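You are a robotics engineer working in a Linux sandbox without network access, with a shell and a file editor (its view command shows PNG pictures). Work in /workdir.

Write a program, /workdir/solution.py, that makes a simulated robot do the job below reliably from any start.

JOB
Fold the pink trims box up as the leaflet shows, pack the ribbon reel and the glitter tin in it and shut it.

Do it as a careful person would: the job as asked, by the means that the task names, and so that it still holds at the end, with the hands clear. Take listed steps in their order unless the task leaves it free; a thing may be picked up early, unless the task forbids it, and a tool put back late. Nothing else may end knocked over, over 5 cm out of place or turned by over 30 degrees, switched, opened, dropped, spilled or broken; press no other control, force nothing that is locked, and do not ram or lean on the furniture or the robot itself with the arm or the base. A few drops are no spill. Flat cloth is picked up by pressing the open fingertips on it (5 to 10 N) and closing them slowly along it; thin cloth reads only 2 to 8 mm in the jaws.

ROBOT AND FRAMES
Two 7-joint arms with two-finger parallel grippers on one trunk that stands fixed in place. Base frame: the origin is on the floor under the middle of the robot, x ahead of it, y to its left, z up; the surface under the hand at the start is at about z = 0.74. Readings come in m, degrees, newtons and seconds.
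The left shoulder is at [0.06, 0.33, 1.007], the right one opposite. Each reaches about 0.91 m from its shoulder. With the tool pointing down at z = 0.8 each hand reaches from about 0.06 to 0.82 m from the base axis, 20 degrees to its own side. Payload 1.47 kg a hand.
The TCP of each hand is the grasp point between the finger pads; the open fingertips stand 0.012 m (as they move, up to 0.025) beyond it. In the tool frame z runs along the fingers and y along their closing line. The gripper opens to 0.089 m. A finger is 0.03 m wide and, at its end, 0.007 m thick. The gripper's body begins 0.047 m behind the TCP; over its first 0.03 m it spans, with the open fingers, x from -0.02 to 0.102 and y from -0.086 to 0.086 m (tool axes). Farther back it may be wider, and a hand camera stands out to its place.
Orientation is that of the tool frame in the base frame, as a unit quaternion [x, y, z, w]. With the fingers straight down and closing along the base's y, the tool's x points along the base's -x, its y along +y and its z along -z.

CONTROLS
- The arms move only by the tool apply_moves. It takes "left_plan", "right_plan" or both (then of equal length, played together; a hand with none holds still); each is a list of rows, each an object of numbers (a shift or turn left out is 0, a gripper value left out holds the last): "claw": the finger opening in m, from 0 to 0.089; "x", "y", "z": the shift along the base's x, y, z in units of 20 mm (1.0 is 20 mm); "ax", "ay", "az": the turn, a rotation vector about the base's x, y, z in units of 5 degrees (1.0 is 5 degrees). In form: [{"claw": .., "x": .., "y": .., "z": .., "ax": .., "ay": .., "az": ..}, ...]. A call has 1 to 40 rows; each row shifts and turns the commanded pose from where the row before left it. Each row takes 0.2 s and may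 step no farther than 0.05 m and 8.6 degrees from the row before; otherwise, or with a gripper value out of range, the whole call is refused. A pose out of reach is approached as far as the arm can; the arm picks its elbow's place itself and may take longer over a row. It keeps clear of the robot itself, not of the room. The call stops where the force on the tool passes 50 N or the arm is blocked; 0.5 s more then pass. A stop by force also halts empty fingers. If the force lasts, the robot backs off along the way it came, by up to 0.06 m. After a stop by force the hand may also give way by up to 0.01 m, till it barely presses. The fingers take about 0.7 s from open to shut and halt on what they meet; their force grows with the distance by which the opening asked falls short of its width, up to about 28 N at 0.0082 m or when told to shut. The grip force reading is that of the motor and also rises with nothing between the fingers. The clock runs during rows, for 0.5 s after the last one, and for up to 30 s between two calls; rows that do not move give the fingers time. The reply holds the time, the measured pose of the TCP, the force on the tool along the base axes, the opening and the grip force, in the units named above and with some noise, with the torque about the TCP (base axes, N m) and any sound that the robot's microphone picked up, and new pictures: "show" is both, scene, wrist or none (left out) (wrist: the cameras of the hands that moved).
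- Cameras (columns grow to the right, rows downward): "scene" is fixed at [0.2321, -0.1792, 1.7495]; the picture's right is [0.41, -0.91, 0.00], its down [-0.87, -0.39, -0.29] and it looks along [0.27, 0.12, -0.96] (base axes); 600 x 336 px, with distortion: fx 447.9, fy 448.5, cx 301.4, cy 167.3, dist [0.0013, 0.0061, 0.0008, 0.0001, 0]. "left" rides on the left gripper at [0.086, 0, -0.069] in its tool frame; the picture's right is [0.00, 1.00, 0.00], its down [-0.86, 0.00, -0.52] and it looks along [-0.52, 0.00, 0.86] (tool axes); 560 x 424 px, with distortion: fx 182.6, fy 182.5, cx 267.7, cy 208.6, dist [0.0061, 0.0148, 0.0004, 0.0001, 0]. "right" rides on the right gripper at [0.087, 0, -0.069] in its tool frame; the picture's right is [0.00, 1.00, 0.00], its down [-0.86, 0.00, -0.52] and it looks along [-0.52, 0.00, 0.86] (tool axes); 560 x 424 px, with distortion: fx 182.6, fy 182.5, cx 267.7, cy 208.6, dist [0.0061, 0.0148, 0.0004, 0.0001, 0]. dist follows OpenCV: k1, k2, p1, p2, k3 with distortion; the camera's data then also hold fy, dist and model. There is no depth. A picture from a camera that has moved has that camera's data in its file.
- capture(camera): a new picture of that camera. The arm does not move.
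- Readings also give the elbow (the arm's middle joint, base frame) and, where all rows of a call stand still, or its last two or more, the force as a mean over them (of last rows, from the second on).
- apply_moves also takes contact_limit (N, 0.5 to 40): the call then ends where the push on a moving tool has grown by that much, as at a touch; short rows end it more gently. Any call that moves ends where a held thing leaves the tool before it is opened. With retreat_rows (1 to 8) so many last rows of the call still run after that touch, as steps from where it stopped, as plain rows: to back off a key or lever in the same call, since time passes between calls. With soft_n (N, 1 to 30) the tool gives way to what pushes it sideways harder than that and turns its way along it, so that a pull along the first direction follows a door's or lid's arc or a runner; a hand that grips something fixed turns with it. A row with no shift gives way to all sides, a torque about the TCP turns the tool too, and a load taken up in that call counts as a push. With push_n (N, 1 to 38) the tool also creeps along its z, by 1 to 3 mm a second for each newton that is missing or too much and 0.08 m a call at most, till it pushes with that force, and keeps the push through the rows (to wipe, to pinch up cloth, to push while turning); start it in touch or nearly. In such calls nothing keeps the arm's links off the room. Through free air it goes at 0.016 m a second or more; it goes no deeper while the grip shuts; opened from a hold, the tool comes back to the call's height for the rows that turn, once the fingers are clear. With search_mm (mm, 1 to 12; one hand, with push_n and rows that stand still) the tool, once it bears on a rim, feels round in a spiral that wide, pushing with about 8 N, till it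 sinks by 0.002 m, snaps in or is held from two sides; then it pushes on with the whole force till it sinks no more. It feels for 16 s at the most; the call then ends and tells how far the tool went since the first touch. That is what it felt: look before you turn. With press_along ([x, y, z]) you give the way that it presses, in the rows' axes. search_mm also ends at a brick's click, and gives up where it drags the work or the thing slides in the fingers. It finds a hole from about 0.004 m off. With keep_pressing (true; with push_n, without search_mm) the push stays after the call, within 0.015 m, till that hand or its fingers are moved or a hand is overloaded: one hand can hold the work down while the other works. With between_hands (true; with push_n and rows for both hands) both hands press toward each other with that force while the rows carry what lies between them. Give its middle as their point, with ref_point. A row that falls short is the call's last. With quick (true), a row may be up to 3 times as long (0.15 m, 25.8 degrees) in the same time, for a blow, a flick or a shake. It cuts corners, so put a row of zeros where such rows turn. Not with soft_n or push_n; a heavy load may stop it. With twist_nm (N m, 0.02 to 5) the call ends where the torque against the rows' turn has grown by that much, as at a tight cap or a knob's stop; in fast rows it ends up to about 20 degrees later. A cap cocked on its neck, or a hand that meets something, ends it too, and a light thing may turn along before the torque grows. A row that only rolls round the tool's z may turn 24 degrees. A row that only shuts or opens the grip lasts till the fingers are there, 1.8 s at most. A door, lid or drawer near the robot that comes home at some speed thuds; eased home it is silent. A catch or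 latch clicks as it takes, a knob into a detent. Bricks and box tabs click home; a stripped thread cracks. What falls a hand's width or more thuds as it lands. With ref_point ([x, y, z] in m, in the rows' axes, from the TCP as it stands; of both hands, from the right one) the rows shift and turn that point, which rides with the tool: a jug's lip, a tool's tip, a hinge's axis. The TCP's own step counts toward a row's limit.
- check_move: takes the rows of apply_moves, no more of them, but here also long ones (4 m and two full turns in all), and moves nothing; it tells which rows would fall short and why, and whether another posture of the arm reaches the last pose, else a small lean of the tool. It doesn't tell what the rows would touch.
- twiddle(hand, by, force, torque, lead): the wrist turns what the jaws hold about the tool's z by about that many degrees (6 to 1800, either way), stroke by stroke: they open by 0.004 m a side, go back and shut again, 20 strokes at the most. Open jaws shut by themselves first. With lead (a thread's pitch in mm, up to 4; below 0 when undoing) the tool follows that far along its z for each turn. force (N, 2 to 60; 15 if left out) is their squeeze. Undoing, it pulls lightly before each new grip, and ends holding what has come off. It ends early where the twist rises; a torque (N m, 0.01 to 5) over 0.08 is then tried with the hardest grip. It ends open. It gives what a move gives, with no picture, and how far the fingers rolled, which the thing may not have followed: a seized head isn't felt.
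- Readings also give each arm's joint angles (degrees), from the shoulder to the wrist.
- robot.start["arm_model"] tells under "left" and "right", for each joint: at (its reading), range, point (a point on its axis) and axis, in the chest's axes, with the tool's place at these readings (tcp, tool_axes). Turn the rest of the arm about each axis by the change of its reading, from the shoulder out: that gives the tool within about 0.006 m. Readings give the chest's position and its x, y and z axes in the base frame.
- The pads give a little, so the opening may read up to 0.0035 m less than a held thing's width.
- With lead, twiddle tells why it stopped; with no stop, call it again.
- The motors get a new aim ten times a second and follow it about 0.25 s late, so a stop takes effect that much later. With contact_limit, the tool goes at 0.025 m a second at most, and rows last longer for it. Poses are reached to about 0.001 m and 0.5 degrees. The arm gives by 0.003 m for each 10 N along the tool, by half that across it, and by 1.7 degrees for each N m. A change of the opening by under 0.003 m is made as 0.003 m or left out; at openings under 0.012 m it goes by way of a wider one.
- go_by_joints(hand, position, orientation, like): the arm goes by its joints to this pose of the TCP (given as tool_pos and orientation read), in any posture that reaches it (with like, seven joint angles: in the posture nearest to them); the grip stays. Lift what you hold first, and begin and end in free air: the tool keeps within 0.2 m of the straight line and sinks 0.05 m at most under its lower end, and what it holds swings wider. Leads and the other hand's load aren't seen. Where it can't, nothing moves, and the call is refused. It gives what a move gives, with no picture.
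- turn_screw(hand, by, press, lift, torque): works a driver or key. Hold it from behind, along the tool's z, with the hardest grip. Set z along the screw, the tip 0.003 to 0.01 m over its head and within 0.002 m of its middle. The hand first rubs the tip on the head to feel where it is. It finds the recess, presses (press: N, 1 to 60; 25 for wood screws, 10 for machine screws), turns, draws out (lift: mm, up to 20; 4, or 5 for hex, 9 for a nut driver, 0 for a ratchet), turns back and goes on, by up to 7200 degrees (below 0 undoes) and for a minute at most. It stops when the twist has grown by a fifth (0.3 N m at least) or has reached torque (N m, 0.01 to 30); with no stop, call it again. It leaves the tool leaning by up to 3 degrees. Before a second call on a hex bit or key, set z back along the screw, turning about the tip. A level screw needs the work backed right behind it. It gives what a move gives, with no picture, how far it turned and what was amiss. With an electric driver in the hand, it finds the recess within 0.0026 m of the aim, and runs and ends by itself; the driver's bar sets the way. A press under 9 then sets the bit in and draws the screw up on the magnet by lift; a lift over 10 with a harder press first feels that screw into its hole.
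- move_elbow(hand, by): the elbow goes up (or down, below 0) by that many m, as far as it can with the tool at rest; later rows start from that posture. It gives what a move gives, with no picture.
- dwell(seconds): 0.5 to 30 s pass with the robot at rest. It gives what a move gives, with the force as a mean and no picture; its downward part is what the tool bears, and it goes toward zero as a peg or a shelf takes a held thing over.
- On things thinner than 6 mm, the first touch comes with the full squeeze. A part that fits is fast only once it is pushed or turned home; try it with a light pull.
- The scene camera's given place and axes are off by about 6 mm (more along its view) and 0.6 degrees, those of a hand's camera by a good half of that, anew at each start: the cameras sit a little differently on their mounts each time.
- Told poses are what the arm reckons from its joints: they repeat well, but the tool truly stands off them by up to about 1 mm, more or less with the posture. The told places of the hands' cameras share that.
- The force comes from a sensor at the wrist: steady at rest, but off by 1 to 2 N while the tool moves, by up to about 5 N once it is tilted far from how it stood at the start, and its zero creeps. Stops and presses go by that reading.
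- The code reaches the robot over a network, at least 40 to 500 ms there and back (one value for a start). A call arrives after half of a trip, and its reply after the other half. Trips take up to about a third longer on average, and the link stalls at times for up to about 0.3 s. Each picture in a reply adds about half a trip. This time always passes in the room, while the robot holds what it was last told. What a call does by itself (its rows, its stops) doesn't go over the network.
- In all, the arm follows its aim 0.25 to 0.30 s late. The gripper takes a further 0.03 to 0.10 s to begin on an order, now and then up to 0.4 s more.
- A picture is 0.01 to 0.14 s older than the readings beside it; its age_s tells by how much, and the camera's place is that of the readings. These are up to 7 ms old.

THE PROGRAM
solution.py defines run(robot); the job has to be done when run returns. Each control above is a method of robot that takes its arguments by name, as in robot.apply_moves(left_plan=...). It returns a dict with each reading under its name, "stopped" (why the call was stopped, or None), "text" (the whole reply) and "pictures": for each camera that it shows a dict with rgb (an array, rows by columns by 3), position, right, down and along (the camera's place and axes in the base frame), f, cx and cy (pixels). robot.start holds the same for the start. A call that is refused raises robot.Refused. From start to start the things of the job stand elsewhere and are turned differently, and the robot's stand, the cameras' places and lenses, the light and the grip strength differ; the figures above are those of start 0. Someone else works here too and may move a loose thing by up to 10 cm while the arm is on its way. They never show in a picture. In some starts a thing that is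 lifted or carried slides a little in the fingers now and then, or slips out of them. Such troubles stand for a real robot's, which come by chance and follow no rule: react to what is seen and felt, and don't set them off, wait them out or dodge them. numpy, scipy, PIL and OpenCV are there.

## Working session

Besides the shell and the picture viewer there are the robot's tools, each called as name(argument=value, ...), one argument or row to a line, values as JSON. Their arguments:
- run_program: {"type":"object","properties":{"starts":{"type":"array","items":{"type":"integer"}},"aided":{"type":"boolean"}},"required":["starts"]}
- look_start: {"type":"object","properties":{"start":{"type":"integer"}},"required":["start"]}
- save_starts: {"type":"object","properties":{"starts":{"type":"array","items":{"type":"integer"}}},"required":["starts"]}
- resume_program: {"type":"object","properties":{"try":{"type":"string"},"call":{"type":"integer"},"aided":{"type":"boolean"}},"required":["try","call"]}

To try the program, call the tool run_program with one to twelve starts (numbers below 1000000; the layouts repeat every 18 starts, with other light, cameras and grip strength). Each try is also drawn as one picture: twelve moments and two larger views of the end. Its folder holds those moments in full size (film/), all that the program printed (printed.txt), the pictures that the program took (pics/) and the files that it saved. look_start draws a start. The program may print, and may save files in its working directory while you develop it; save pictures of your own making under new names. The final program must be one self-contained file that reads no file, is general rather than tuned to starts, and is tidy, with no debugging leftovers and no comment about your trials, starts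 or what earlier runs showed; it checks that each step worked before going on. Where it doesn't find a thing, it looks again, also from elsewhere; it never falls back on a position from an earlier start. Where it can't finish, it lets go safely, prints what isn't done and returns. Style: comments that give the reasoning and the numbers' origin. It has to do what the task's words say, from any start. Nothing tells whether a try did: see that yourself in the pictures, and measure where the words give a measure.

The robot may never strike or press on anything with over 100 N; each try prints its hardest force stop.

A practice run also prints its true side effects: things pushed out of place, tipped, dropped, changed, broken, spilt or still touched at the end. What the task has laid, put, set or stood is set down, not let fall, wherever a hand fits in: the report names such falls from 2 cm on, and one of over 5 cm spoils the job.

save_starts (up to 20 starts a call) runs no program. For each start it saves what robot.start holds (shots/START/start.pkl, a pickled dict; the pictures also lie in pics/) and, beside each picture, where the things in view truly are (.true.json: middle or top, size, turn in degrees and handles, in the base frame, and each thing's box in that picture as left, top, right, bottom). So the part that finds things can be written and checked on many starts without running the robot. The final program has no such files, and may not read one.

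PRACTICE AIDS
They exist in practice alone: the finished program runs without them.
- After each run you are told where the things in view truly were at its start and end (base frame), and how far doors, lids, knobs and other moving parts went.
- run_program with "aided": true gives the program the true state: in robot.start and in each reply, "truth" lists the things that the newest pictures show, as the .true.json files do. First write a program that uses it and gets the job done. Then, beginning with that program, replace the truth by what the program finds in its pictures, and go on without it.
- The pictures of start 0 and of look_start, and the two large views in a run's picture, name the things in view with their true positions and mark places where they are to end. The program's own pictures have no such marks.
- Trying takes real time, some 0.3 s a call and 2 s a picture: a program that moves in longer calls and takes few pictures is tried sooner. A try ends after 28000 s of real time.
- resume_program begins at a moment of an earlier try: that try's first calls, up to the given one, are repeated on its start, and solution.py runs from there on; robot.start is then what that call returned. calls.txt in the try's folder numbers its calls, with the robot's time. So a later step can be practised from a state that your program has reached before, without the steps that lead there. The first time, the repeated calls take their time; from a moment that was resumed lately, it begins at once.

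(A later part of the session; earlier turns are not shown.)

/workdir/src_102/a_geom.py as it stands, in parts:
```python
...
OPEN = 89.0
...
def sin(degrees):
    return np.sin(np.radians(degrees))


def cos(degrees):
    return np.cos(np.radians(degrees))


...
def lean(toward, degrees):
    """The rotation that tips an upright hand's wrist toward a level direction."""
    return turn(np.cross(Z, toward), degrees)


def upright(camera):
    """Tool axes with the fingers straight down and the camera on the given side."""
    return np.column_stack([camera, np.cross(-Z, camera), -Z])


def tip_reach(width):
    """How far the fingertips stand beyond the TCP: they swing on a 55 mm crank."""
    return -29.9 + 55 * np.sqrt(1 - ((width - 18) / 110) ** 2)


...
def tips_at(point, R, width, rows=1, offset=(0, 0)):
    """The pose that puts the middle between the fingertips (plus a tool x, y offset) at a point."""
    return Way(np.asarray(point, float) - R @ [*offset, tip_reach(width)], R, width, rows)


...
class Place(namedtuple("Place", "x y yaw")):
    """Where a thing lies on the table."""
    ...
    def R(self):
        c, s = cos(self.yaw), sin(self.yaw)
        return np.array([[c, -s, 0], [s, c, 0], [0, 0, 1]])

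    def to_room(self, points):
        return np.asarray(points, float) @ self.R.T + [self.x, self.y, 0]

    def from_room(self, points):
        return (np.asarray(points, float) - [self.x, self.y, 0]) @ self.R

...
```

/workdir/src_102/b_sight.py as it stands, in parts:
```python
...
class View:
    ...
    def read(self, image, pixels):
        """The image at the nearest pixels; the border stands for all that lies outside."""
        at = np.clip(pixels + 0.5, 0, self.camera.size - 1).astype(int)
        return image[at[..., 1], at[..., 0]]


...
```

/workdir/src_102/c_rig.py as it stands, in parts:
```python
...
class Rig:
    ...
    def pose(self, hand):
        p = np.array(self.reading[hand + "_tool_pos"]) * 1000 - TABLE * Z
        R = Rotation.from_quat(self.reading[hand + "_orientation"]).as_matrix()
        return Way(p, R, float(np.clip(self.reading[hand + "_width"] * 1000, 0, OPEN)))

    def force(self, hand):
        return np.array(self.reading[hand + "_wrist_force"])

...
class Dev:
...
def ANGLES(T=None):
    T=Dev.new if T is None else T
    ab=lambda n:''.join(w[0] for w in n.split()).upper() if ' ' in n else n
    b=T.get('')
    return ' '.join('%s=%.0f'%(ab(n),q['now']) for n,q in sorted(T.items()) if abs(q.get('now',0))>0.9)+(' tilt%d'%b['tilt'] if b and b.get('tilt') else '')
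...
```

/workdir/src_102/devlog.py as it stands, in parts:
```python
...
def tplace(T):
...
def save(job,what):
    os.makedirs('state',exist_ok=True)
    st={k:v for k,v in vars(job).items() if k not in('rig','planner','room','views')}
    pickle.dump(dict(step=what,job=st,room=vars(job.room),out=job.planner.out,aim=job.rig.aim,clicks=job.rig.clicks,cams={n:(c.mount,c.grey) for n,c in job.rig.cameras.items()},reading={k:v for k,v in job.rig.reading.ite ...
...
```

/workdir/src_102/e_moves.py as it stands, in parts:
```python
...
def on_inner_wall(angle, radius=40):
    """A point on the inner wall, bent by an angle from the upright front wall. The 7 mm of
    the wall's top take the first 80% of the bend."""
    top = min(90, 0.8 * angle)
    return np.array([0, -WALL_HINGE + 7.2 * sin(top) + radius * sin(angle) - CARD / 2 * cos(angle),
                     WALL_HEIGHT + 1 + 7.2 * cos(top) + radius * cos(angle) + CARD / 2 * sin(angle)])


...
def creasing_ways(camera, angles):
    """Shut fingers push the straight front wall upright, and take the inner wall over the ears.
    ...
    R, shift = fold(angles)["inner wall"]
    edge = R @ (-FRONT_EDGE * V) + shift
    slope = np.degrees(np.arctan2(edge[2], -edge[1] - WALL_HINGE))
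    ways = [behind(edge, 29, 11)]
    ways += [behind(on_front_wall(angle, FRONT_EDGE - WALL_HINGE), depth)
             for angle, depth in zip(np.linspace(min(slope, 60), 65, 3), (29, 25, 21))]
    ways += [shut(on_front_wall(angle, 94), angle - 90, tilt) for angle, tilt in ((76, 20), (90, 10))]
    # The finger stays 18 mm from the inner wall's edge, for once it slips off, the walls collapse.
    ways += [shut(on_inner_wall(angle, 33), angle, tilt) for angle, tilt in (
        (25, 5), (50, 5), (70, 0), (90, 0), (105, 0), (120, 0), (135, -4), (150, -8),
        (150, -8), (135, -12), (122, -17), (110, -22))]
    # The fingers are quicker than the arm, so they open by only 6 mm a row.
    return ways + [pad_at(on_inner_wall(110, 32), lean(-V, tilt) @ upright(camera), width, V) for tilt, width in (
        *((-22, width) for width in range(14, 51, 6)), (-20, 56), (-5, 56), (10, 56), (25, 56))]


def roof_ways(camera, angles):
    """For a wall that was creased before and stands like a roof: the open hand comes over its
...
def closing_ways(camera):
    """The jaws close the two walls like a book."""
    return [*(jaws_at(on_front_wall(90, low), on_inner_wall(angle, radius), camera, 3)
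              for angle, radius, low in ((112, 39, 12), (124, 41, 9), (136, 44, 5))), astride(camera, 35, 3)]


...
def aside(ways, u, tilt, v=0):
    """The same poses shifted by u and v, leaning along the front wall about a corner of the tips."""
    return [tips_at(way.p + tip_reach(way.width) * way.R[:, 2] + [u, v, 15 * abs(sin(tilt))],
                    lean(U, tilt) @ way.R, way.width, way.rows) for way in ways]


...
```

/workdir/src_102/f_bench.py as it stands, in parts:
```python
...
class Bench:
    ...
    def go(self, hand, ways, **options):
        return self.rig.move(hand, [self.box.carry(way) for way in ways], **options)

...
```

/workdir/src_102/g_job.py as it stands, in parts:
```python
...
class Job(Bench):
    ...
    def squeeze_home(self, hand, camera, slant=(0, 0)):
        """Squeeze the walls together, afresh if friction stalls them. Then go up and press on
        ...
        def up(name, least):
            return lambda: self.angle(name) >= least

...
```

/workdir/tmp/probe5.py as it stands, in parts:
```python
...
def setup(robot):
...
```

```bash
cd /workdir && cp tmp/final_102.py solution.py; cat tmp/last.txt; ls runs/105*/pics/*.png | xargs -n1 basename | tr '\n' ' '
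```

```text
slant (-35, 0) camera [1. 0. 0.] holder tip [91.4 17.8 25.7] z [ -0. -53. -85.] est err [-0.1 -0.2  0. ] 0.014966979678206371 {'front wall': 34.9, 'wall top': 6.0, 'inner wall': 1.3, 'right side': 89.6, 'right back ear': 92.8, 'right front ear': 85.2, 'left side': 72.4, 'left back ear': 93.5, 'left front ear': 79.1}
 l [91.3 17.6 25.6] F[-0.5  0.3  0.2] r [ -35.5 -173.5   34.9] F[ 0.   0.  -0.4] FW=35 IW=1 LBE=94 LFE=79 LS=72 RBE=93 RFE=85 RS=90 WT=6 [0. 0.]
 l [91.3 17.7 25.5] F[-0.6  0.3  0.2] r [ -35.6 -160.8   39.7] F[-0.1 -0.3 -0.5] FW=36 IW=1 LBE=94 LFE=79 LS=72 RBE=93 RFE=85 RS=90 WT=6 [0. 0.]
 l [91.4 17.6 25.5] F[-0.6  0.3  0.4] r [ -35.3 -144.6   61.8] F[-0.2 -0.3 -0.9] FW=49 IW=1 LBE=94 LFE=79 LS=72 RBE=93 RFE=87 RS=90 WT=6 [0. 0.]
 l [91.4 17.6 25.7] F[-0.3  0.4  0.5] r [ -35.7 -124.    78.9] F[-0.1 -0.3 -1.2] FW=61 IW=2 LBE=94 LFE=79 LS=72 RBE=93 RFE=88 RS=90 WT=7 [0.1 0.1]
 l [91.4 17.7 25.7] F[-0.2  0.9  0.5] r [ -35.1 -109.4   89.8] F[-0.2 -0.7 -1.4] FW=69 IW=3 LBE=94 LFE=82 LS=72 RBE=93 RFE=88 RS=90 WT=8 [0.2 0.7]
 l [91.1 17.6 25.6] F[-0.3  1.2  0.6] r [-35.3 -86.4  95.4] F[-0.8 -1.3 -0.6] FW=82 IW=4 LBE=94 LFE=87 LS=71 RBE=93 RFE=89 RS=90 WT=9 [-0.4  0.7]
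 l [91.4 18.2 25.5] F[-0.8  2.   0.2] r [-35.2 -66.5  94.3] F[-0.3 -1.7 -0.5] FW=90 IW=6 LBE=94 LFE=93 LS=71 RBE=93 RFE=90 RS=90 WT=13 [-0.3  1.6]
 l [91.5 18.6 25.2] F[-0.3  3.   0.1] r [-35.2 -48.7  85.1] F[-0.6 -3.9  1.7] FW=91 IW=14 LBE=94 LFE=98 LS=71 RBE=93 RFE=90 RS=90 WT=28 [-0.4  2.7]
 l [91.4 18.6 25.2] F[-0.6  3.2  0.2] r [-34.2 -39.5  74.1] F[-0.  -3.8  3.1] FW=91 IW=14 LBE=94 LFE=107 LS=74 RBE=93 RFE=90 RS=90 WT=48 [-0.5  2.7]
 l [91.4 18.5 25.2] F[-0.1  3.2  0.2] r [-33.9 -34.7  61.7] F[-1.6 -1.9  7.7] FW=91 IW=14 LBE=94 LFE=114 LS=82 RBE=93 RFE=90 RS=90 WT=68 [-0.5  2.8]
 l [91.4 18.5 25.2] F[-0.3  2.8  0.2] r [-33.9 -33.8  53.1] F[-0.7 -0.   8.6] FW=90 IW=12 LBE=94 LFE=112 LS=91 RBE=93 RFE=90 RS=90 WT=84 [-0.5  2.7]
 l [91.4 18.5 25.2] F[0.8 2.4 0.1] r [-33.8 -34.1  51.6] F[-8.5  0.3 23.9] FW=90 IW=13 LBE=94 LFE=112 LS=92 RBE=93 RFE=90 RS=90 WT=86 [-0.5  2.7]
 l [92.6 18.4 25.2] F[3.1 0.1 0.5] r [-31.7 -35.3  50.9] F[-10.7   3.4  36.1] FW=90 IW=15 LBE=94 LFE=111 LS=92 RBE=93 RFE=90 RS=90 WT=85 [1.  1.6]
the right hand was stopped: stopped in row 2 (right hand): the force on the tool passed its limit at 52 N (the readings are from after the stop); the commanded pose is now the measured one
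 l [93.1 17.1 25.1] F[ 0.  -0.1  0.5] r [-30.4 -35.1  52.4] F[-1.5 -0.2  4.9] FW=90 IW=14 LBE=94 LFE=106 LS=90 RBE=93 RFE=90 RS=90 WT=85 [1.6 0.6]
264_scene.png 265_left.png 266_right.png 267_right.png 267_scene.png 268_right.png 268_scene.png 269_right.png 269_scene.png 270_right.png 270_scene.png 271_right.png 271_scene.png 272_right.png 272_scene.png 273_right.png 273_scene.png 274_right.png 274_scene.png 275_right.png 275_scene.png 276_right.png 276_scene.png 277_right.png 277_scene.png 278_right.png 278_scene.png 279_right.png 279_scene.png 280_right.png 280_scene.png 
```

```bash
cd /workdir && for d in runs/09[5-9]_*; do echo == $d; grep 'WT=' $d/dev.txt | grep tip | cut -c1-200 | head -8; done; echo; grep -h "survey" runs/0[6-9]*/dev.txt | grep -o 'RS=[0-9]*/[0-9]*.*LS=[0-9]*/[0-9]*' | awk '{print $1, $NF}' | grep -v '/90\|/89\|/88\|/?' | sort | uniq -c | sort -rn | head -40
```

```text
== runs/095_start413
#1   l tip[   0.3 -174.5   36.5] e[ 0.3 -0.5  0. ] F[-0.8 -0.1  0.3] w0 FW=31 IW=1 LBE=94 LFE=77 LS=77 RBE=91 RFE=84 RS=90 WT=12 box[ 0.2 -0. ]
#2   l tip[   0.3 -160.9   41.3] e[ 0.1  0.5 -0. ] F[-0.8 -0.2 -0.1] w0 FW=32 IW=1 LBE=94 LFE=77 LS=77 RBE=91 RFE=85 RS=90 WT=12 box[-0.2  0. ]
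#3   l tip[   0.2 -144.6   65.2] e[ 0.2 -0.2  0.7] F[-0.6 -0.7  0. ] w0 FW=46 IW=1 LBE=94 LFE=77 LS=77 RBE=91 RFE=86 RS=90 WT=12 box[-0.2  0.2]
#4   l tip[   0.4 -123.6   82.8] e[ 0.3 -0.1  0.3] F[-0.4 -0.7 -0.8] w0 FW=58 IW=2 LBE=94 LFE=79 LS=75 RBE=91 RFE=88 RS=90 WT=14 box[-0.3  0.5]
#5   l tip[  -0.5 -109.    93.2] e[-0.5 -0.2  0.3] F[-0.4 -0.9 -0.7] w0 FW=66 IW=3 LBE=94 LFE=81 LS=74 RBE=91 RFE=88 RS=90 WT=16 box[0.  0.7]
#6   l tip[ -0.4 -86.9  98.7] e[-0.3 -0.8  0.1] F[-0.7 -1.5 -0.6] w0 FW=77 IW=4 LBE=94 LFE=85 LS=73 RBE=91 RFE=89 RS=90 WT=18 box[0.  0.7]
#7   l tip[  0.2 -63.2 103.6] e[ 0.1 -0.4  0.6] F[-0.4 -1.5  0.6] w0 FW=88 IW=4 LBE=94 LFE=90 LS=73 RBE=91 RFE=90 RS=90 WT=18 box[-0.1  0.7]
#8   l tip[ -0.1 -43.4  92.6] e[-0.2 -0.6  1.2] F[-0.8 -2.7  2.2] w0 FW=90 IW=12 LBE=94 LFE=98 LS=74 RBE=91 RFE=90 RS=90 WT=32 box[0.  1.7]
== runs/096_start413
== runs/097_start408
#225   l tip[  0.3 -40.7  47.3] e[ 0.4 35.9 20. ] F[0.2 1.8 1.1] w26 FW=87 IW=28 LBE=93 LFE=89 LS=89 RBE=90 RFE=89 RS=90 WT=86 box[-0.9 -1. ]
#226   l tip[ -0.5 -58.   31.8] e[-0.5  0.3  0.8] F[-0.1  0.2  1.6] w57 FW=86 IW=29 LBE=93 LFE=89 LS=89 RBE=90 RFE=89 RS=90 WT=84 box[-1.  -1.2]
#227   l tip[  0.6 -58.2   5.6] e[0.7 0.2 0.3] F[0.1 1.5 1.1] w34 FW=89 IW=55 LBE=93 LFE=90 LS=90 RBE=90 RFE=90 RS=90 WT=97 box[-1.  -1.4]
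#229   l tip[  0.  -68.8   5.7] e[ 0.1 -0.4  0.1] F[ 0.3  0.2 -0.3] w9 FW=90 IW=108 LBE=93 LFE=90 LS=88 RBE=90 RFE=90 RS=90 WT=72 box[-0.7 -0.2]
#231   l tip[ -0.2 -68.   57.2] e[-0.2 -0.  15.1] F[-0.  -0.5  0.9] w0 FW=90 IW=94 LBE=93 LFE=90 LS=89 RBE=90 RFE=90 RS=90 WT=85 box[-0.8  0.1] :: heard: click, click stopped in row 3 (left hand): TOU
== runs/097_start413
#247   l tip[-35.2 -40.5  47.8] e[-0.3 36.2 20.6] F[0.2 1.8 1.1] w26 FW=86 IW=32 LBE=93 LFE=89 LS=89 RBE=90 RFE=89 RS=90 WT=84 box[-0.6 -1.4]
#248   l tip[-35.3 -58.3  31.6] e[-0.4 -0.   0.8] F[0.4 1.2 1.8] w57 FW=85 IW=31 LBE=93 LFE=89 LS=89 RBE=90 RFE=89 RS=90 WT=84 box[-0.4 -1.2]
#249   l tip[-35.1 -57.8   7.5] e[-0.1  0.8  2. ] F[-0.4  2.4  3.1] w35 FW=89 IW=59 LBE=93 LFE=90 LS=90 RBE=90 RFE=90 RS=90 WT=97 box[-0.1 -0.7]
#251   l tip[-35.3 -68.4   5.8] e[-0.3  0.2  0.2] F[-0.8  0.8  0. ] w9 FW=90 IW=109 LBE=93 LFE=90 LS=88 RBE=90 RFE=90 RS=90 WT=71 box[ 0.1 -1. ]
#253   l tip[-35.2 -67.6  58.3] e[-0.2  0.3 16.4] F[-0.3  0.2  0.9] w0 FW=90 IW=97 LBE=93 LFE=90 LS=89 RBE=90 RFE=90 RS=90 WT=82 box[-0.4  0.1] :: heard: click, click stopped in row 3 (left hand): TOU
== runs/098_start413
#1   l tip[  0.2 -41.8  36.1] e[0.2 3.4 4. ] F[-0.3  1.7  5.4] w0 FW=90 IW=35 LBE=93 LFE=91 LS=90 RBE=91 RFE=90 RS=90 WT=98 box[ 0. -6.]
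#2   l tip[  1.1 -35.5  48.3] e[1.1 0.3 0.3] F[0.5 1.1 1.1] w0 FW=87 IW=24 LBE=93 LFE=89 LS=89 RBE=91 RFE=89 RS=90 WT=88 box[ 0.  -6.3]
#3   l tip[ -0.2 -62.9  58.8] e[-0.4  0.3  1. ] F[-0.5  1.4  1. ] w56 FW=86 IW=26 LBE=93 LFE=89 LS=89 RBE=91 RFE=89 RS=90 WT=86 box[-0. -7.]
#4   l tip[  0.3 -62.2  37.2] e[ 0.4 -0.   0.9] F[0.  1.3 1.4] w56 FW=86 IW=24 LBE=93 LFE=89 LS=89 RBE=91 RFE=89 RS=90 WT=86 box[ 0.  -6.7]
#5   l tip[ -0.2 -59.3  10.2] e[-0.4 -0.7  1.6] F[-0.5 -1.5  3.2] w34 FW=90 IW=54 LBE=93 LFE=90 LS=90 RBE=91 RFE=90 RS=90 WT=97 box[ 0. -4.]
#7   l tip[ -0.5 -71.    8.9] e[-0.7 -2.3  0.2] F[-0.6 -4.3  2.2] w10 FW=90 IW=109 LBE=93 LFE=90 LS=88 RBE=91 RFE=90 RS=90 WT=72 box[ 0.1 -3.3]
#9   l tip[ -1.2 -66.6  60.4] e[-1.1  1.3 15.4] F[-0.9 -0.4  3. ] w0 FW=90 IW=94 LBE=93 LFE=90 LS=89 RBE=91 RFE=90 RS=90 WT=86 box[ 0.1 -5.3] :: heard: click, click stopped in row 3 (left hand): TOUCH
== runs/099_start413
#1   l tip[ -0.  -40.1  37.6] e[0.1 5.1 5.5] F[-0.2  3.5  7.1] w0 FW=90 IW=46 LBE=94 LFE=92 LS=90 RBE=91 RFE=90 RS=90 WT=98 box[0.1 3.8]
#2   l tip[  0.4 -34.4  49.2] e[0.3 1.5 1.2] F[-1.1  1.2  1.8] w0 FW=86 IW=32 LBE=93 LFE=89 LS=89 RBE=91 RFE=89 RS=90 WT=85 box[-0.1  4.3]
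#3   l tip[ -0.4 -61.6  58.7] e[-0.5  1.2  0.9] F[-0.6  2.7  1.6] w56 FW=84 IW=34 LBE=93 LFE=89 LS=90 RBE=91 RFE=89 RS=90 WT=84 box[0.1 3.8]
#4   l tip[  0.7 -61.8  37.2] e[0.5 0.5 0.9] F[0.9 2.1 2.1] w56 FW=84 IW=34 LBE=93 LFE=89 LS=90 RBE=91 RFE=89 RS=90 WT=84 box[-0.   3.8]
#5   l tip[ -0.7 -57.7   8.7] e[-0.7  0.7  0.1] F[-0.2  1.8  2.1] w36 FW=89 IW=61 LBE=93 LFE=90 LS=90 RBE=91 RFE=90 RS=90 WT=97 box[-0.   3.8]
#7   l tip[  0.2 -66.    9.7] e[-0.   2.5  1. ] F[-0.8  5.1  1.4] w9 FW=90 IW=110 LBE=93 LFE=90 LS=88 RBE=91 RFE=90 RS=90 WT=70 box[0.4 1.8]
#9   l tip[ -0.7 -67.6  60.2] e[-0.8  0.5 15.1] F[ 0.4 -0.9  2.3] w0 FW=90 IW=99 LBE=93 LFE=90 LS=89 RBE=91 RFE=90 RS=90 WT=80 box[-0.5  5.7] :: heard: click, click stopped in row 3 (left hand): TOUCH

     32 RS=77/77 LS=77/77
     29 RS=76/76 LS=77/77
     23 RS=77/77 LS=78/78
     20 RS=76/76 LS=78/78
     20 RS=74/74 LS=78/78
     17 RS=75/75 LS=78/78
     14 RS=75/76 LS=77/77
     13 RS=77/77 LS=76/76
     13 RS=76/76 LS=76/76
     12 RS=75/76 LS=78/78
     12 RS=75/75 LS=77/77
     11 RS=76/77 LS=78/78
     10 RS=76/77 LS=77/77
      7 RS=78/78 LS=77/77
      7 RS=75/76 LS=76/76
      6 RS=77/76 LS=78/78
      6 RS=74/74 LS=77/77
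      5 RS=78/78 LS=76/76
      5 RS=77/78 LS=77/77
      5 RS=76/76 LS=79/78
      5 RS=76/76 LS=77/78
      5 RS=75/75 LS=76/76
      5 RS=74/75 LS=77/77
      4 RS=77/78 LS=75/75
      4 RS=77/76 LS=77/77
      4 RS=76/77 LS=76/76
      4 RS=76/76 LS=75/75
      4 RS=75/76 LS=79/78
      4 RS=74/75 LS=78/78
      3 RS=78/78 LS=78/78
      3 RS=78/77 LS=78/78
      3 RS=77/78 LS=76/76
      3 RS=77/77 LS=77/78
      3 RS=77/77 LS=72/73
      3 RS=76/77 LS=77/78
      3 RS=76/76 LS=78/77
      3 RS=76/76 LS=76/77
      3 RS=75/74 LS=78/78
      3 RS=75/74 LS=77/77
      3 RS=74/75 LS=76/76grep: runs/096_start413/dev.txt: No such file or directory
```

```bash
cd /workdir && python - <<'EOF'
from PIL import Image,ImageDraw
d='runs/105_start527/pics/'
names=['272','274','275','276','277','279']
m=Image.new('RGB',(3*600,4*300))
for i,n in enumerate(names):
    im=Image.open(d+n+'_scene.png').convert('RGB').crop((220,130,460,290)).resize((600,400)).crop((0,70,600,370))
    ImageDraw.Draw(im).text((3,3),n,fill='yellow'); m.paste(im,((i%3)*600,(i//3)*300))
    im=Image.open(d+n+'_right.png').convert('RGB').crop((120,170,440,330)).resize((600,300))
    ImageDraw.Draw(im).text((3,3),n,fill='yellow'); m.paste(im,((i%3)*600,(2+i//3)*300))
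m.save('m.png')
EOF
```

```text
(no output)
```

View /workdir/m.png

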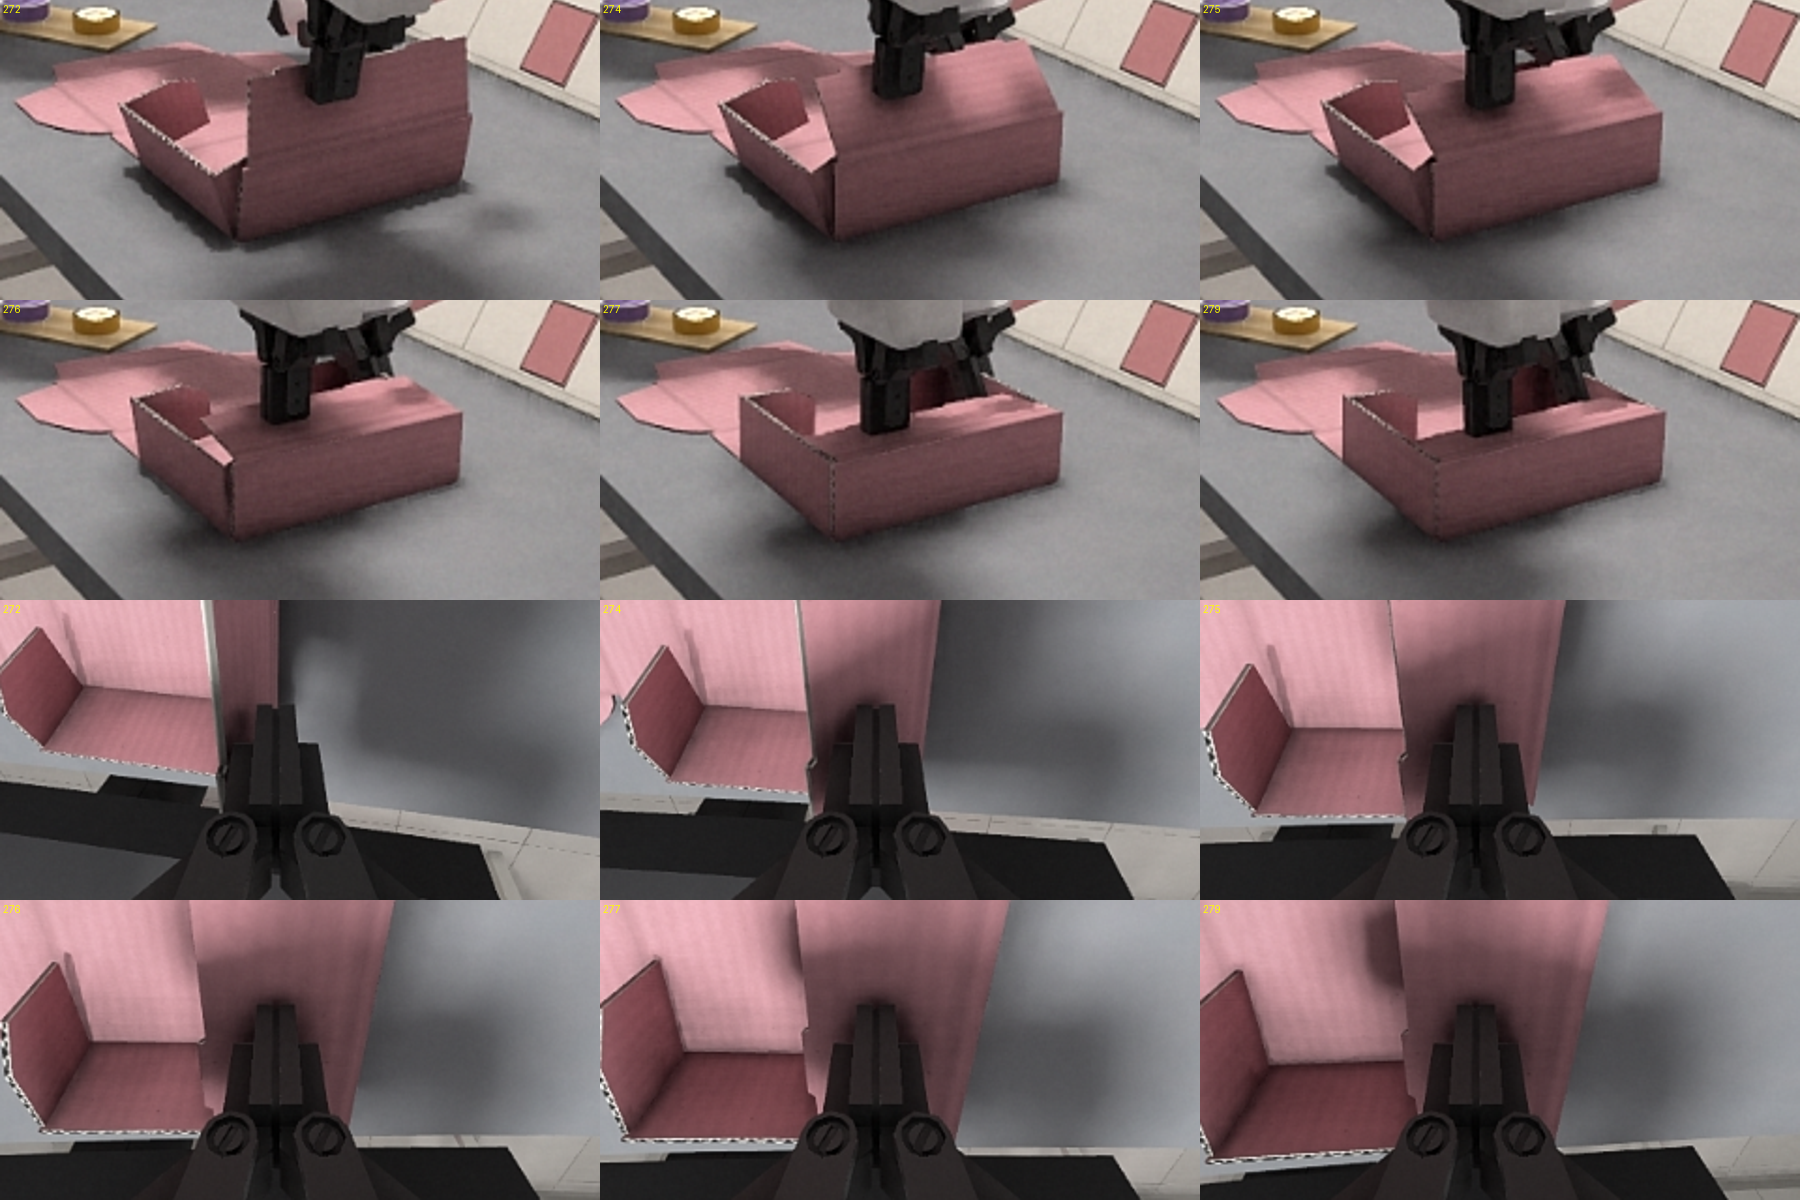

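```bash
cd /workdir && grep 'WT=' runs/095_start413/dev.txt | sed -n 8,16p | cut -c1-170; cat >> tmp/probe6.py <<'EOF'

def shut(point, angle, tilt, camera):
    facing = np.array([0, -cos(angle), sin(angle)])
    clear = max(5 * abs(cos(angle + tilt)), 11 * abs(cos(angle + tilt)) - 6 * abs(sin(angle + tilt)))
    return tips_at(point + clear * facing, lean(-V, tilt) @ upright(camera), 0, 2)
def variant(robot,groups,head=8):
    job,hand,camera,slant=setup(robot); rig=job.rig; B=job.box
    out=open('/workdir/tmp/last.txt','a',buffering=1); print('==',groups,file=out)
    def show(tag):
        w=rig.pose(hand); o='%s %s F%s'%(tag,B.from_room(w.p+w.R[:,2]*tip_reach(w.width)),rig.force(hand)@B.R)
        print(o,re.sub(r'(.BE|RFE|RS)=\d+ ','',ANGLES()),file=out)
    job.go(hand,aside(creasing_ways(camera,job.angles),*slant,v=-3)[:head])
    for group in groups:
        ways=[shut(on_inner_wall(a,33)+dv*V,a,t,camera) for a,t,dv in group]
        try: job.go(hand,aside(ways,*slant,v=-3),show='wrist')
        except Miss as m: print(m,file=out); show(group[-1]); break
        show(group[-1])
EOF
rm tmp/last.txt; cat > solution.py <<'EOF'
import sys; sys.path.insert(0,'/workdir/tmp')
from probe6 import *
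def run(robot): variant(robot,[[(70,0,0),(90,0,0),(105,0,0)],[(90,0,0)],[(75,0,0)],[(90,0,0),(105,0,0)],[(85,0,0)],[(105,0,0)],[(120,0,0)],[(135,-4,0)]])
EOF
```

```text
#8   l tip[ -0.1 -43.4  92.6] e[-0.2 -0.6  1.2] F[-0.8 -2.7  2.2] w0 FW=90 IW=12 LBE=94 LFE=98 LS=74 RBE=91 RFE=90 RS=90 WT=32 box[0.  1.7]
#9   l tip[ -0.6 -32.9  79.5] e[-0.6  0.2  1.6] F[ 0.3 -2.2  3.6] w0 FW=90 IW=13 LBE=94 LFE=106 LS=77 RBE=91 RFE=90 RS=90 WT=52 box[-0.3  1.5]
#10   l tip[ -0.6 -28.1  65. ] e[-0.7  0.6  3.9] F[ 0.6 -2.4  6.1] w0 FW=91 IW=14 LBE=94 LFE=110 LS=85 RBE=91 RFE=90 RS=90 WT=71 box[-0.5  1.5]
#11   l tip[ -0.6 -28.   54.1] e[-0.7  0.9  3.2] F[-0.4 -1.   4.7] w0 FW=90 IW=12 LBE=94 LFE=101 LS=91 RBE=91 RFE=90 RS=90 WT=89 box[-0.5  1.5]
#12   l tip[ -0.5 -29.8  45.5] e[-0.5  1.6  4. ] F[-0.2 -0.4  5.9] w0 FW=90 IW=17 LBE=94 LFE=93 LS=90 RBE=91 RFE=90 RS=90 WT=97 box[-0.5  1.5]
#13   l tip[ -0.4 -33.4  37. ] e[-0.2  2.9  3.9] F[-0.5  0.8  5.1] w0 FW=90 IW=32 LBE=94 LFE=91 LS=90 RBE=91 RFE=90 RS=90 WT=98 box[-0.   0.8]
#14   l tip[  0.1 -39.5  30.2] e[0.2 2.8 3.3] F[-0.3  2.1  3.9] w0 FW=90 IW=46 LBE=93 LFE=90 LS=90 RBE=91 RFE=90 RS=90 WT=98 box[ 0.3 -0.8]
#15   l tip[  0.1 -39.2  30.1] e[0.1 3.1 3.2] F[-0.1  2.   3.6] w0 FW=90 IW=46 LBE=93 LFE=90 LS=90 RBE=91 RFE=90 RS=90 WT=98 box[ 0.2 -0.5]
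#16   l tip[  0.2 -35.4  34.6] e[0.2 1.4 1.8] F[0.1 0.9 2.6] w0 FW=89 IW=38 LBE=93 LFE=90 LS=90 RBE=91 RFE=90 RS=90 WT=96 box[-0. -1.]
```

resume_program(
  try="103_start527",
  call=223,
  aided=true,
)

```text
start 527: the program ran to its end; ended at 514 s after 12 calls; force stops 0; side effects: trims box inner is still touched; trims box right side is still touched; picture: runs/106_start527/film.png
truly, at the start (base frame, m): pink trims box middle [0.46, -0.197, 0.741], turned -34.0 degrees; ribbon reel middle [0.433, 0.257, 0.755], turned -150.0 degrees; pink trims box inside top [0.461, -0.196, 0.743], turned -34.0 degrees; glitter tin middle [0.478, 0.179, 0.754], turned -150.0 degrees; pink trims box left side middle [0.362, -0.131, 0.741], turned to -0.0 degrees (shut 90.0, open 0.0); pink trims box back wall middle [0.515, -0.116, 0.741], turned to -0.0 degrees (shut 90.0, open 0.0); pink trims box front wall middle [0.405, -0.278, 0.741], turned to -0.0 degrees (shut 90.0, open 0.0); pink trims box left back ear middle [0.417, -0.05, 0.741], turned to 0.0 degrees (shut 90.0, open 0.0); pink trims box left front ear middle [0.308, -0.212, 0.741], turned to -0.0 degrees (shut 90.0, open 0.0); pink trims box wall top middle [0.388, -0.303, 0.741], turned to -0.0 degrees (shut 90.0, open 0.0); ribbon board middle [0.456, 0.218, 0.743], turned -150.0 degrees; pink trims box right side middle [0.558, -0.263, 0.741], turned to -0.0 degrees (shut 90.0, open 0.0); pink trims box inner wall middle [0.372, -0.328, 0.741], turned to 0.0 degrees (shut 90.0, open 0.0); pink trims box right back ear middle [0.613, -0.182, 0.741], turned to 0.0 degrees (shut 90.0, open 0.0); pink trims box right front ear middle [0.503, -0.344, 0.741], turned to -0.0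 degrees (shut 90.0, open 0.0); pink trims box lid middle [0.567, -0.039, 0.741], turned to 0.0 degrees (shut 90.0, open 0.0)
truly, at the end (base frame, m): pink trims box middle [0.462, -0.196, 0.742], turned -1.0 degrees; ribbon reel middle [0.433, 0.257, 0.755], turned -150.0 degrees; pink trims box inside top [0.462, -0.194, 0.743], turned -1.0 degrees; glitter tin middle [0.478, 0.179, 0.754], turned -150.0 degrees; pink trims box right side middle [0.553, -0.198, 0.768], turned to 90.0 degrees (shut 90.0, open 0.0); pink trims box inner wall middle [0.461, -0.24, 0.777], turned to 30.7 degrees (shut 90.0, open 0.0); pink trims box wall top middle [0.46, -0.263, 0.794], turned to 98.4 degrees (shut 90.0, open 0.0); pink trims box right back ear middle [0.525, -0.13, 0.768], turned to 92.8 degrees (shut 90.0, open 0.0); pink trims box left front ear middle [0.398, -0.262, 0.768], turned to 91.5 degrees (shut 90.0, open 0.0); pink trims box front wall middle [0.46, -0.267, 0.768], turned to 90.5 degrees (shut 90.0, open 0.0); pink trims box left side middle [0.37, -0.194, 0.768], turned to 90.5 degrees (shut 90.0, open 0.0); pink trims box right front ear middle [0.522, -0.265, 0.768], turned to 90.0 degrees (shut 90.0, open 0.0); pink trims box left back ear middle [0.401, -0.128, 0.768], turned to 93.5 degrees (shut 90.0, open 0.0); pink trims box back wall middle [0.464, -0.098, 0.742], turned to -0.1 degrees (shut 90.0, open 0.0); pink trims box right lid wing middle [0.573, -0.004, 0.742], turned to 0.1 degrees (shut 90.0, open 0.0); pink trims box lid middle [0.466, -0.005, 0.742], turned to 0.1 degrees (shut 90.0, open 0.0)
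truly, parts that move: pink trims box left side turns from 90 (shut) to 0 (open) degrees: -0 at the start, -0 to 90.5 on the way, 90.5 at the end; pink trims box back wall turns from 90 (shut) to 0 (open) degrees: -0 at the start, -0.2 to -0 on the way, -0.1 at the end; pink trims box front wall turns from 90 (shut) to 0 (open) degrees: -0 at the start, -0 to 90.6 on the way, 90.5 at the end; pink trims box left back ear turns from 90 (shut) to 0 (open) degrees: 0 at the start, 0 to 93.5 on the way, 93.5 at the end; pink trims box left front ear turns from 90 (shut) to 0 (open) degrees: -0 at the start, -0 to 114.3 on the way, 91.5 at the end; pink trims box wall top turns from 90 (shut) to 0 (open) degrees: -0 at the start, -0 to 98.4 on the way, 98.4 at the end; pink trims box right side turns from 90 (shut) to 0 (open) degrees: -0 at the start, -0 to 90 on the way, 90 at the end; pink trims box inner wall turns from 90 (shut) to 0 (open) degrees: 0 at the start, 0 to 30.7 on the way, 30.7 at the end
right [1. 0. 0.] (-35, 0) tip [ -35.5 -173.1  128. ] want [ -35.  -173.2   35.1] FW=35 IW=1 LBE=94 LFE=79 LS=72 RBE=93 RFE=85 RS=90 WT=6 Place(x=np.float64(461.62603350346126), y=np.float64(-195.39613934969998), yaw=np.float64(-1.1829461345792116)) holder [91.5 30.8 46.3]
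```

```bash
cd /workdir && cat > solution.py <<'EOF'
import sys; sys.path.insert(0,'/workdir/tmp')
from probe6 import *
def run(robot): variant(robot,[[(70,0,0),(90,0,0),(100,0,0)],[(100,0,-4)],[(103,0,-8)],[(106,0,-12)],[(120,0,-10)],[(135,-4,-5)],[(150,-8,0)]])
EOF
```

```text
(no output)
```

resume_program(
  try="103_start527",
  call=223,
  aided=true,
)

```text
start 527: the program ran to its end; ended at 513 s after 11 calls; force stops 0; side effects: trims box inner is still touched; trims box right side is still touched; picture: runs/107_start527/film.png
truly, at the start (base frame, m): pink trims box middle [0.46, -0.197, 0.741], turned -34.0 degrees; ribbon reel middle [0.433, 0.257, 0.755], turned -150.0 degrees; pink trims box inside top [0.461, -0.196, 0.743], turned -34.0 degrees; glitter tin middle [0.478, 0.179, 0.754], turned -150.0 degrees; pink trims box left side middle [0.362, -0.131, 0.741], turned to -0.0 degrees (shut 90.0, open 0.0); pink trims box back wall middle [0.515, -0.116, 0.741], turned to -0.0 degrees (shut 90.0, open 0.0); pink trims box front wall middle [0.405, -0.278, 0.741], turned to -0.0 degrees (shut 90.0, open 0.0); pink trims box left back ear middle [0.417, -0.05, 0.741], turned to 0.0 degrees (shut 90.0, open 0.0); pink trims box left front ear middle [0.308, -0.212, 0.741], turned to -0.0 degrees (shut 90.0, open 0.0); pink trims box wall top middle [0.388, -0.303, 0.741], turned to -0.0 degrees (shut 90.0, open 0.0); ribbon board middle [0.456, 0.218, 0.743], turned -150.0 degrees; pink trims box right side middle [0.558, -0.263, 0.741], turned to -0.0 degrees (shut 90.0, open 0.0); pink trims box inner wall middle [0.372, -0.328, 0.741], turned to 0.0 degrees (shut 90.0, open 0.0); pink trims box right back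 ear middle [0.613, -0.182, 0.741], turned to 0.0 degrees (shut 90.0, open 0.0); pink trims box right front ear middle [0.503, -0.344, 0.741], turned to -0.0 degrees (shut 90.0, open 0.0); pink trims box lid middle [0.567, -0.039, 0.741], turned to 0.0 degrees (shut 90.0, open 0.0)
truly, at the end (base frame, m): pink trims box middle [0.461, -0.196, 0.741], turned -1.0 degrees; ribbon reel middle [0.433, 0.257, 0.755], turned -150.0 degrees; pink trims box inside top [0.461, -0.194, 0.743], turned -1.0 degrees; glitter tin middle [0.478, 0.179, 0.754], turned -150.0 degrees; pink trims box right side middle [0.553, -0.198, 0.768], turned to 89.9 degrees (shut 90.0, open 0.0); pink trims box inner wall middle [0.46, -0.241, 0.787], turned to 39.3 degrees (shut 90.0, open 0.0); pink trims box wall top middle [0.46, -0.269, 0.795], turned to 77.4 degrees (shut 90.0, open 0.0); pink trims box right back ear middle [0.525, -0.131, 0.768], turned to 92.8 degrees (shut 90.0, open 0.0); pink trims box left front ear middle [0.398, -0.258, 0.767], turned to 99.2 degrees (shut 90.0, open 0.0); pink trims box front wall middle [0.46, -0.27, 0.768], turned to 85.1 degrees (shut 90.0, open 0.0); pink trims box left side middle [0.37, -0.194, 0.768], turned to 91.7 degrees (shut 90.0, open 0.0); pink trims box right front ear middle [0.522, -0.266, 0.768], turned to 89.3 degrees (shut 90.0, open 0.0); pink trims box left back ear middle [0.401, -0.128, 0.767], turned to 93.5 degrees (shut 90.0, open 0.0); pink trims box back wall middle [0.463, -0.098, 0.741], turned to 0.0 degrees (shut 90.0, open 0.0); pink trims box right lid wing middle [0.572, -0.004, 0.742], turned to 0.1 degrees (shut 90.0, open 0.0); pink trims box lid middle [0.465, -0.005, 0.742], turned to 0.0 degrees (shut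 90.0, open 0.0)
truly, parts that move: pink trims box left side turns from 90 (shut) to 0 (open) degrees: -0 at the start, -0 to 91.7 on the way, 91.7 at the end; pink trims box back wall turns from 90 (shut) to 0 (open) degrees: -0 at the start, -0.3 to -0 on the way, 0 at the end; pink trims box front wall turns from 90 (shut) to 0 (open) degrees: -0 at the start, -0 to 90.6 on the way, 85.1 at the end; pink trims box left back ear turns from 90 (shut) to 0 (open) degrees: 0 at the start, 0 to 93.5 on the way, 93.5 at the end; pink trims box left front ear turns from 90 (shut) to 0 (open) degrees: -0 at the start, -0 to 114.1 on the way, 99.2 at the end; pink trims box wall top turns from 90 (shut) to 0 (open) degrees: -0 at the start, -0 to 92.5 on the way, 77.4 at the end; pink trims box right side turns from 90 (shut) to 0 (open) degrees: -0 at the start, -0 to 89.9 on the way, 89.9 at the end; pink trims box inner wall turns from 90 (shut) to 0 (open) degrees: 0 at the start, 0 to 39.3 on the way, 39.3 at the end
right [1. 0. 0.] (-35, 0) tip [ -35.5 -173.1  128. ] want [ -35.  -173.2   35.1] FW=35 IW=1 LBE=94 LFE=79 LS=72 RBE=93 RFE=85 RS=90 WT=6 Place(x=np.float64(461.62603350346126), y=np.float64(-195.39613934969998), yaw=np.float64(-1.1829461345792116)) holder [91.5 30.8 46.3]
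```

```bash
cd /workdir && cp tmp/final_102.py solution.py; cat tmp/last.txt
```

```text
== [[(70, 0, 0), (90, 0, 0), (105, 0, 0)], [(90, 0, 0)], [(75, 0, 0)], [(90, 0, 0), (105, 0, 0)], [(85, 0, 0)], [(105, 0, 0)], [(120, 0, 0)], [(135, -4, 0)]]
(105, 0, 0) [-33.6 -33.4  53.9] F[-0.6 -0.4  8.6] FW=90 IW=12 LFE=114 LS=90 WT=84
(90, 0, 0) [-34.5 -34.3  58.6] F[-0.3 -0.3  2.6] FW=90 IW=8 LFE=105 LS=87 WT=79
(75, 0, 0) [-35.4 -36.9  69.5] F[ 0.  -1.1  1. ] FW=89 IW=6 LFE=99 LS=84 WT=66
(105, 0, 0) [-34.8 -34.1  51.2] F[-0.8  1.   4.7] FW=90 IW=10 LFE=97 LS=90 WT=89
(85, 0, 0) [-35.2 -34.9  61.8] F[-0.2 -0.6  1.2] FW=90 IW=7 LFE=94 LS=87 WT=76
(105, 0, 0) [-34.9 -34.6  50.9] F[-0.5  0.9  3.4] FW=90 IW=9 LFE=94 LS=90 WT=92
(120, 0, 0) [-34.6 -35.7  43.9] F[-0.6  1.4  6.1] FW=90 IW=15 LFE=93 LS=90 WT=98
(135, -4, 0) [-34.2 -39.7  37.4] F[-1.4  1.5  6.7] FW=90 IW=31 LFE=92 LS=90 WT=98
== [[(70, 0, 0), (90, 0, 0), (100, 0, 0)], [(100, 0, -4)], [(103, 0, -8)], [(106, 0, -12)], [(120, 0, -10)], [(135, -4, -5)], [(150, -8, 0)]]
(100, 0, 0) [-33.7 -33.7  55.8] F[-0.5 -1.2  6.2] FW=90 IW=12 LFE=114 LS=89 WT=81
(100, 0, -4) [-33.8 -36.8  54.8] F[-0.   1.1  4.8] FW=90 IW=10 LFE=112 LS=89 WT=84
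(103, 0, -8) [-33.6 -40.2  53.7] F[-1.3  1.6  6.6] FW=86 IW=10 LFE=105 LS=90 WT=90
(106, 0, -12) [-33.  -43.   52.4] F[-1.1  4.1  7.7] FW=84 IW=11 LFE=102 LS=91 WT=92
(120, 0, -10) [-32.9 -43.   51.2] F[-6.7  2.  21.1] FW=84 IW=13 LFE=102 LS=92 WT=92
(135, -4, -5) [-32.5 -43.2  50.2] F[-11.7  -2.5  34.2] FW=84 IW=18 LFE=101 LS=92 WT=90
(150, -8, 0) [-31.4 -42.4  47.4] F[-11.7  -2.2  39.8] FW=85 IW=35 LFE=100 LS=92 WT=80
```

```bash
cd /workdir && python - <<'EOF'
p='src/e_moves.py'; s=open(p).read()
old='''    ways += [shut(on_inner_wall(angle, 33), angle, tilt) for angle, tilt in (
        (25, 5), (50, 5), (70, 0), (90, 0), (105, 0), (120, 0), (135, -4), (150, -8),
        (150, -8), (135, -12), (122, -17), (110, -22))]
'''
new='''    # The free side's ear stands high, is dragged inward by up to 25 degrees and would prop the
    # inner wall up. It slides back when the wall, once level, is eased up again.
    ways += [shut(on_inner_wall(angle, 33), angle, tilt) for angle, tilt in (
        (25, 5), (50, 5), (70, 0), (90, 0), (105, 0), (85, 0), (70, 0), (105, 0), (85, 0), (70, 0), (105, 0),
        (120, 0), (135, -4), (150, -8), (150, -8), (135, -12), (122, -17), (110, -22))]
'''
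assert old in s; open(p,'w').write(s.replace(old,new))
EOF
cat >> tmp/probe6.py <<'EOF'

def tell(job,hand,out,tag):
    rig=job.rig; B=tplace(Dev.new) or job.box
    w=rig.pose(hand); o='%s %s F%s w%.0f'%(tag,B.from_room(w.p+w.R[:,2]*tip_reach(w.width)),rig.force(hand)@B.R,w.width)
    print(o,re.sub(r'(.BE)=\d+ ','',ANGLES()),'clicks',rig.clicks,file=out)
def whole(robot,off,cuts=(11,17,18,19,26,-4)):
    job,hand,camera,slant=setup(robot)
    out=open('/workdir/tmp/last.txt','a',buffering=1); print('== whole',off,file=out)
    job.box=Place(*job.box.to_room([0,off,0])[:2],job.box.yaw)
    ways=aside(creasing_ways(camera,job.angles)+closing_ways(camera),*slant,v=-3)
    try:
        for a,b in zip((0,*cuts),cuts): job.go(hand,ways[a:b],show='wrist'); tell(job,hand,out,b)
        t=job.go(hand,ways[-4:],contact_limit=20,show='wrist'); tell(job,hand,out,t)
        job.squeeze_home(hand,camera,slant); tell(job,hand,out,'end')
    except Miss as m: tell(job,hand,out,m)
def roof(robot,off=0,single=True,slant=None):
    job,hand,camera,found=setup(robot); slant=slant or found
    job.rig.aim[hand]=job.rig.aim[hand]._replace(width=OPEN)
    out=open('/workdir/tmp/last.txt','a',buffering=1); print('== roof',off,slant,file=out)
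    job.box=Place(*job.box.to_room([0,off,0])[:2],job.box.yaw)
    ways=aside(roof_ways(camera,job.angles)+closing_ways(camera),*slant,v=-3)
    try:
        for i,group in enumerate([[w] for w in ways[:-4]] if single else [ways[:-4]]):
            job.go(hand,group,show='both'); tell(job,hand,out,i)
        for group in ([[w] for w in ways[-4:]] if single else [ways[-4:]]):
            t=job.go(hand,group,contact_limit=20,show='both'); tell(job,hand,out,t)
            if t: return
        job.squeeze_home(hand,camera,slant); tell(job,hand,out,'end')
    except Miss as m: tell(job,hand,out,m)
EOF
rm tmp/last.txt; cat > solution.py <<'EOF'
import sys; sys.path.insert(0,'/workdir/tmp')
from probe6 import *
def run(robot): whole(robot,0,(17,18,19,32,-4))
EOF
```

```text
(no output)
```

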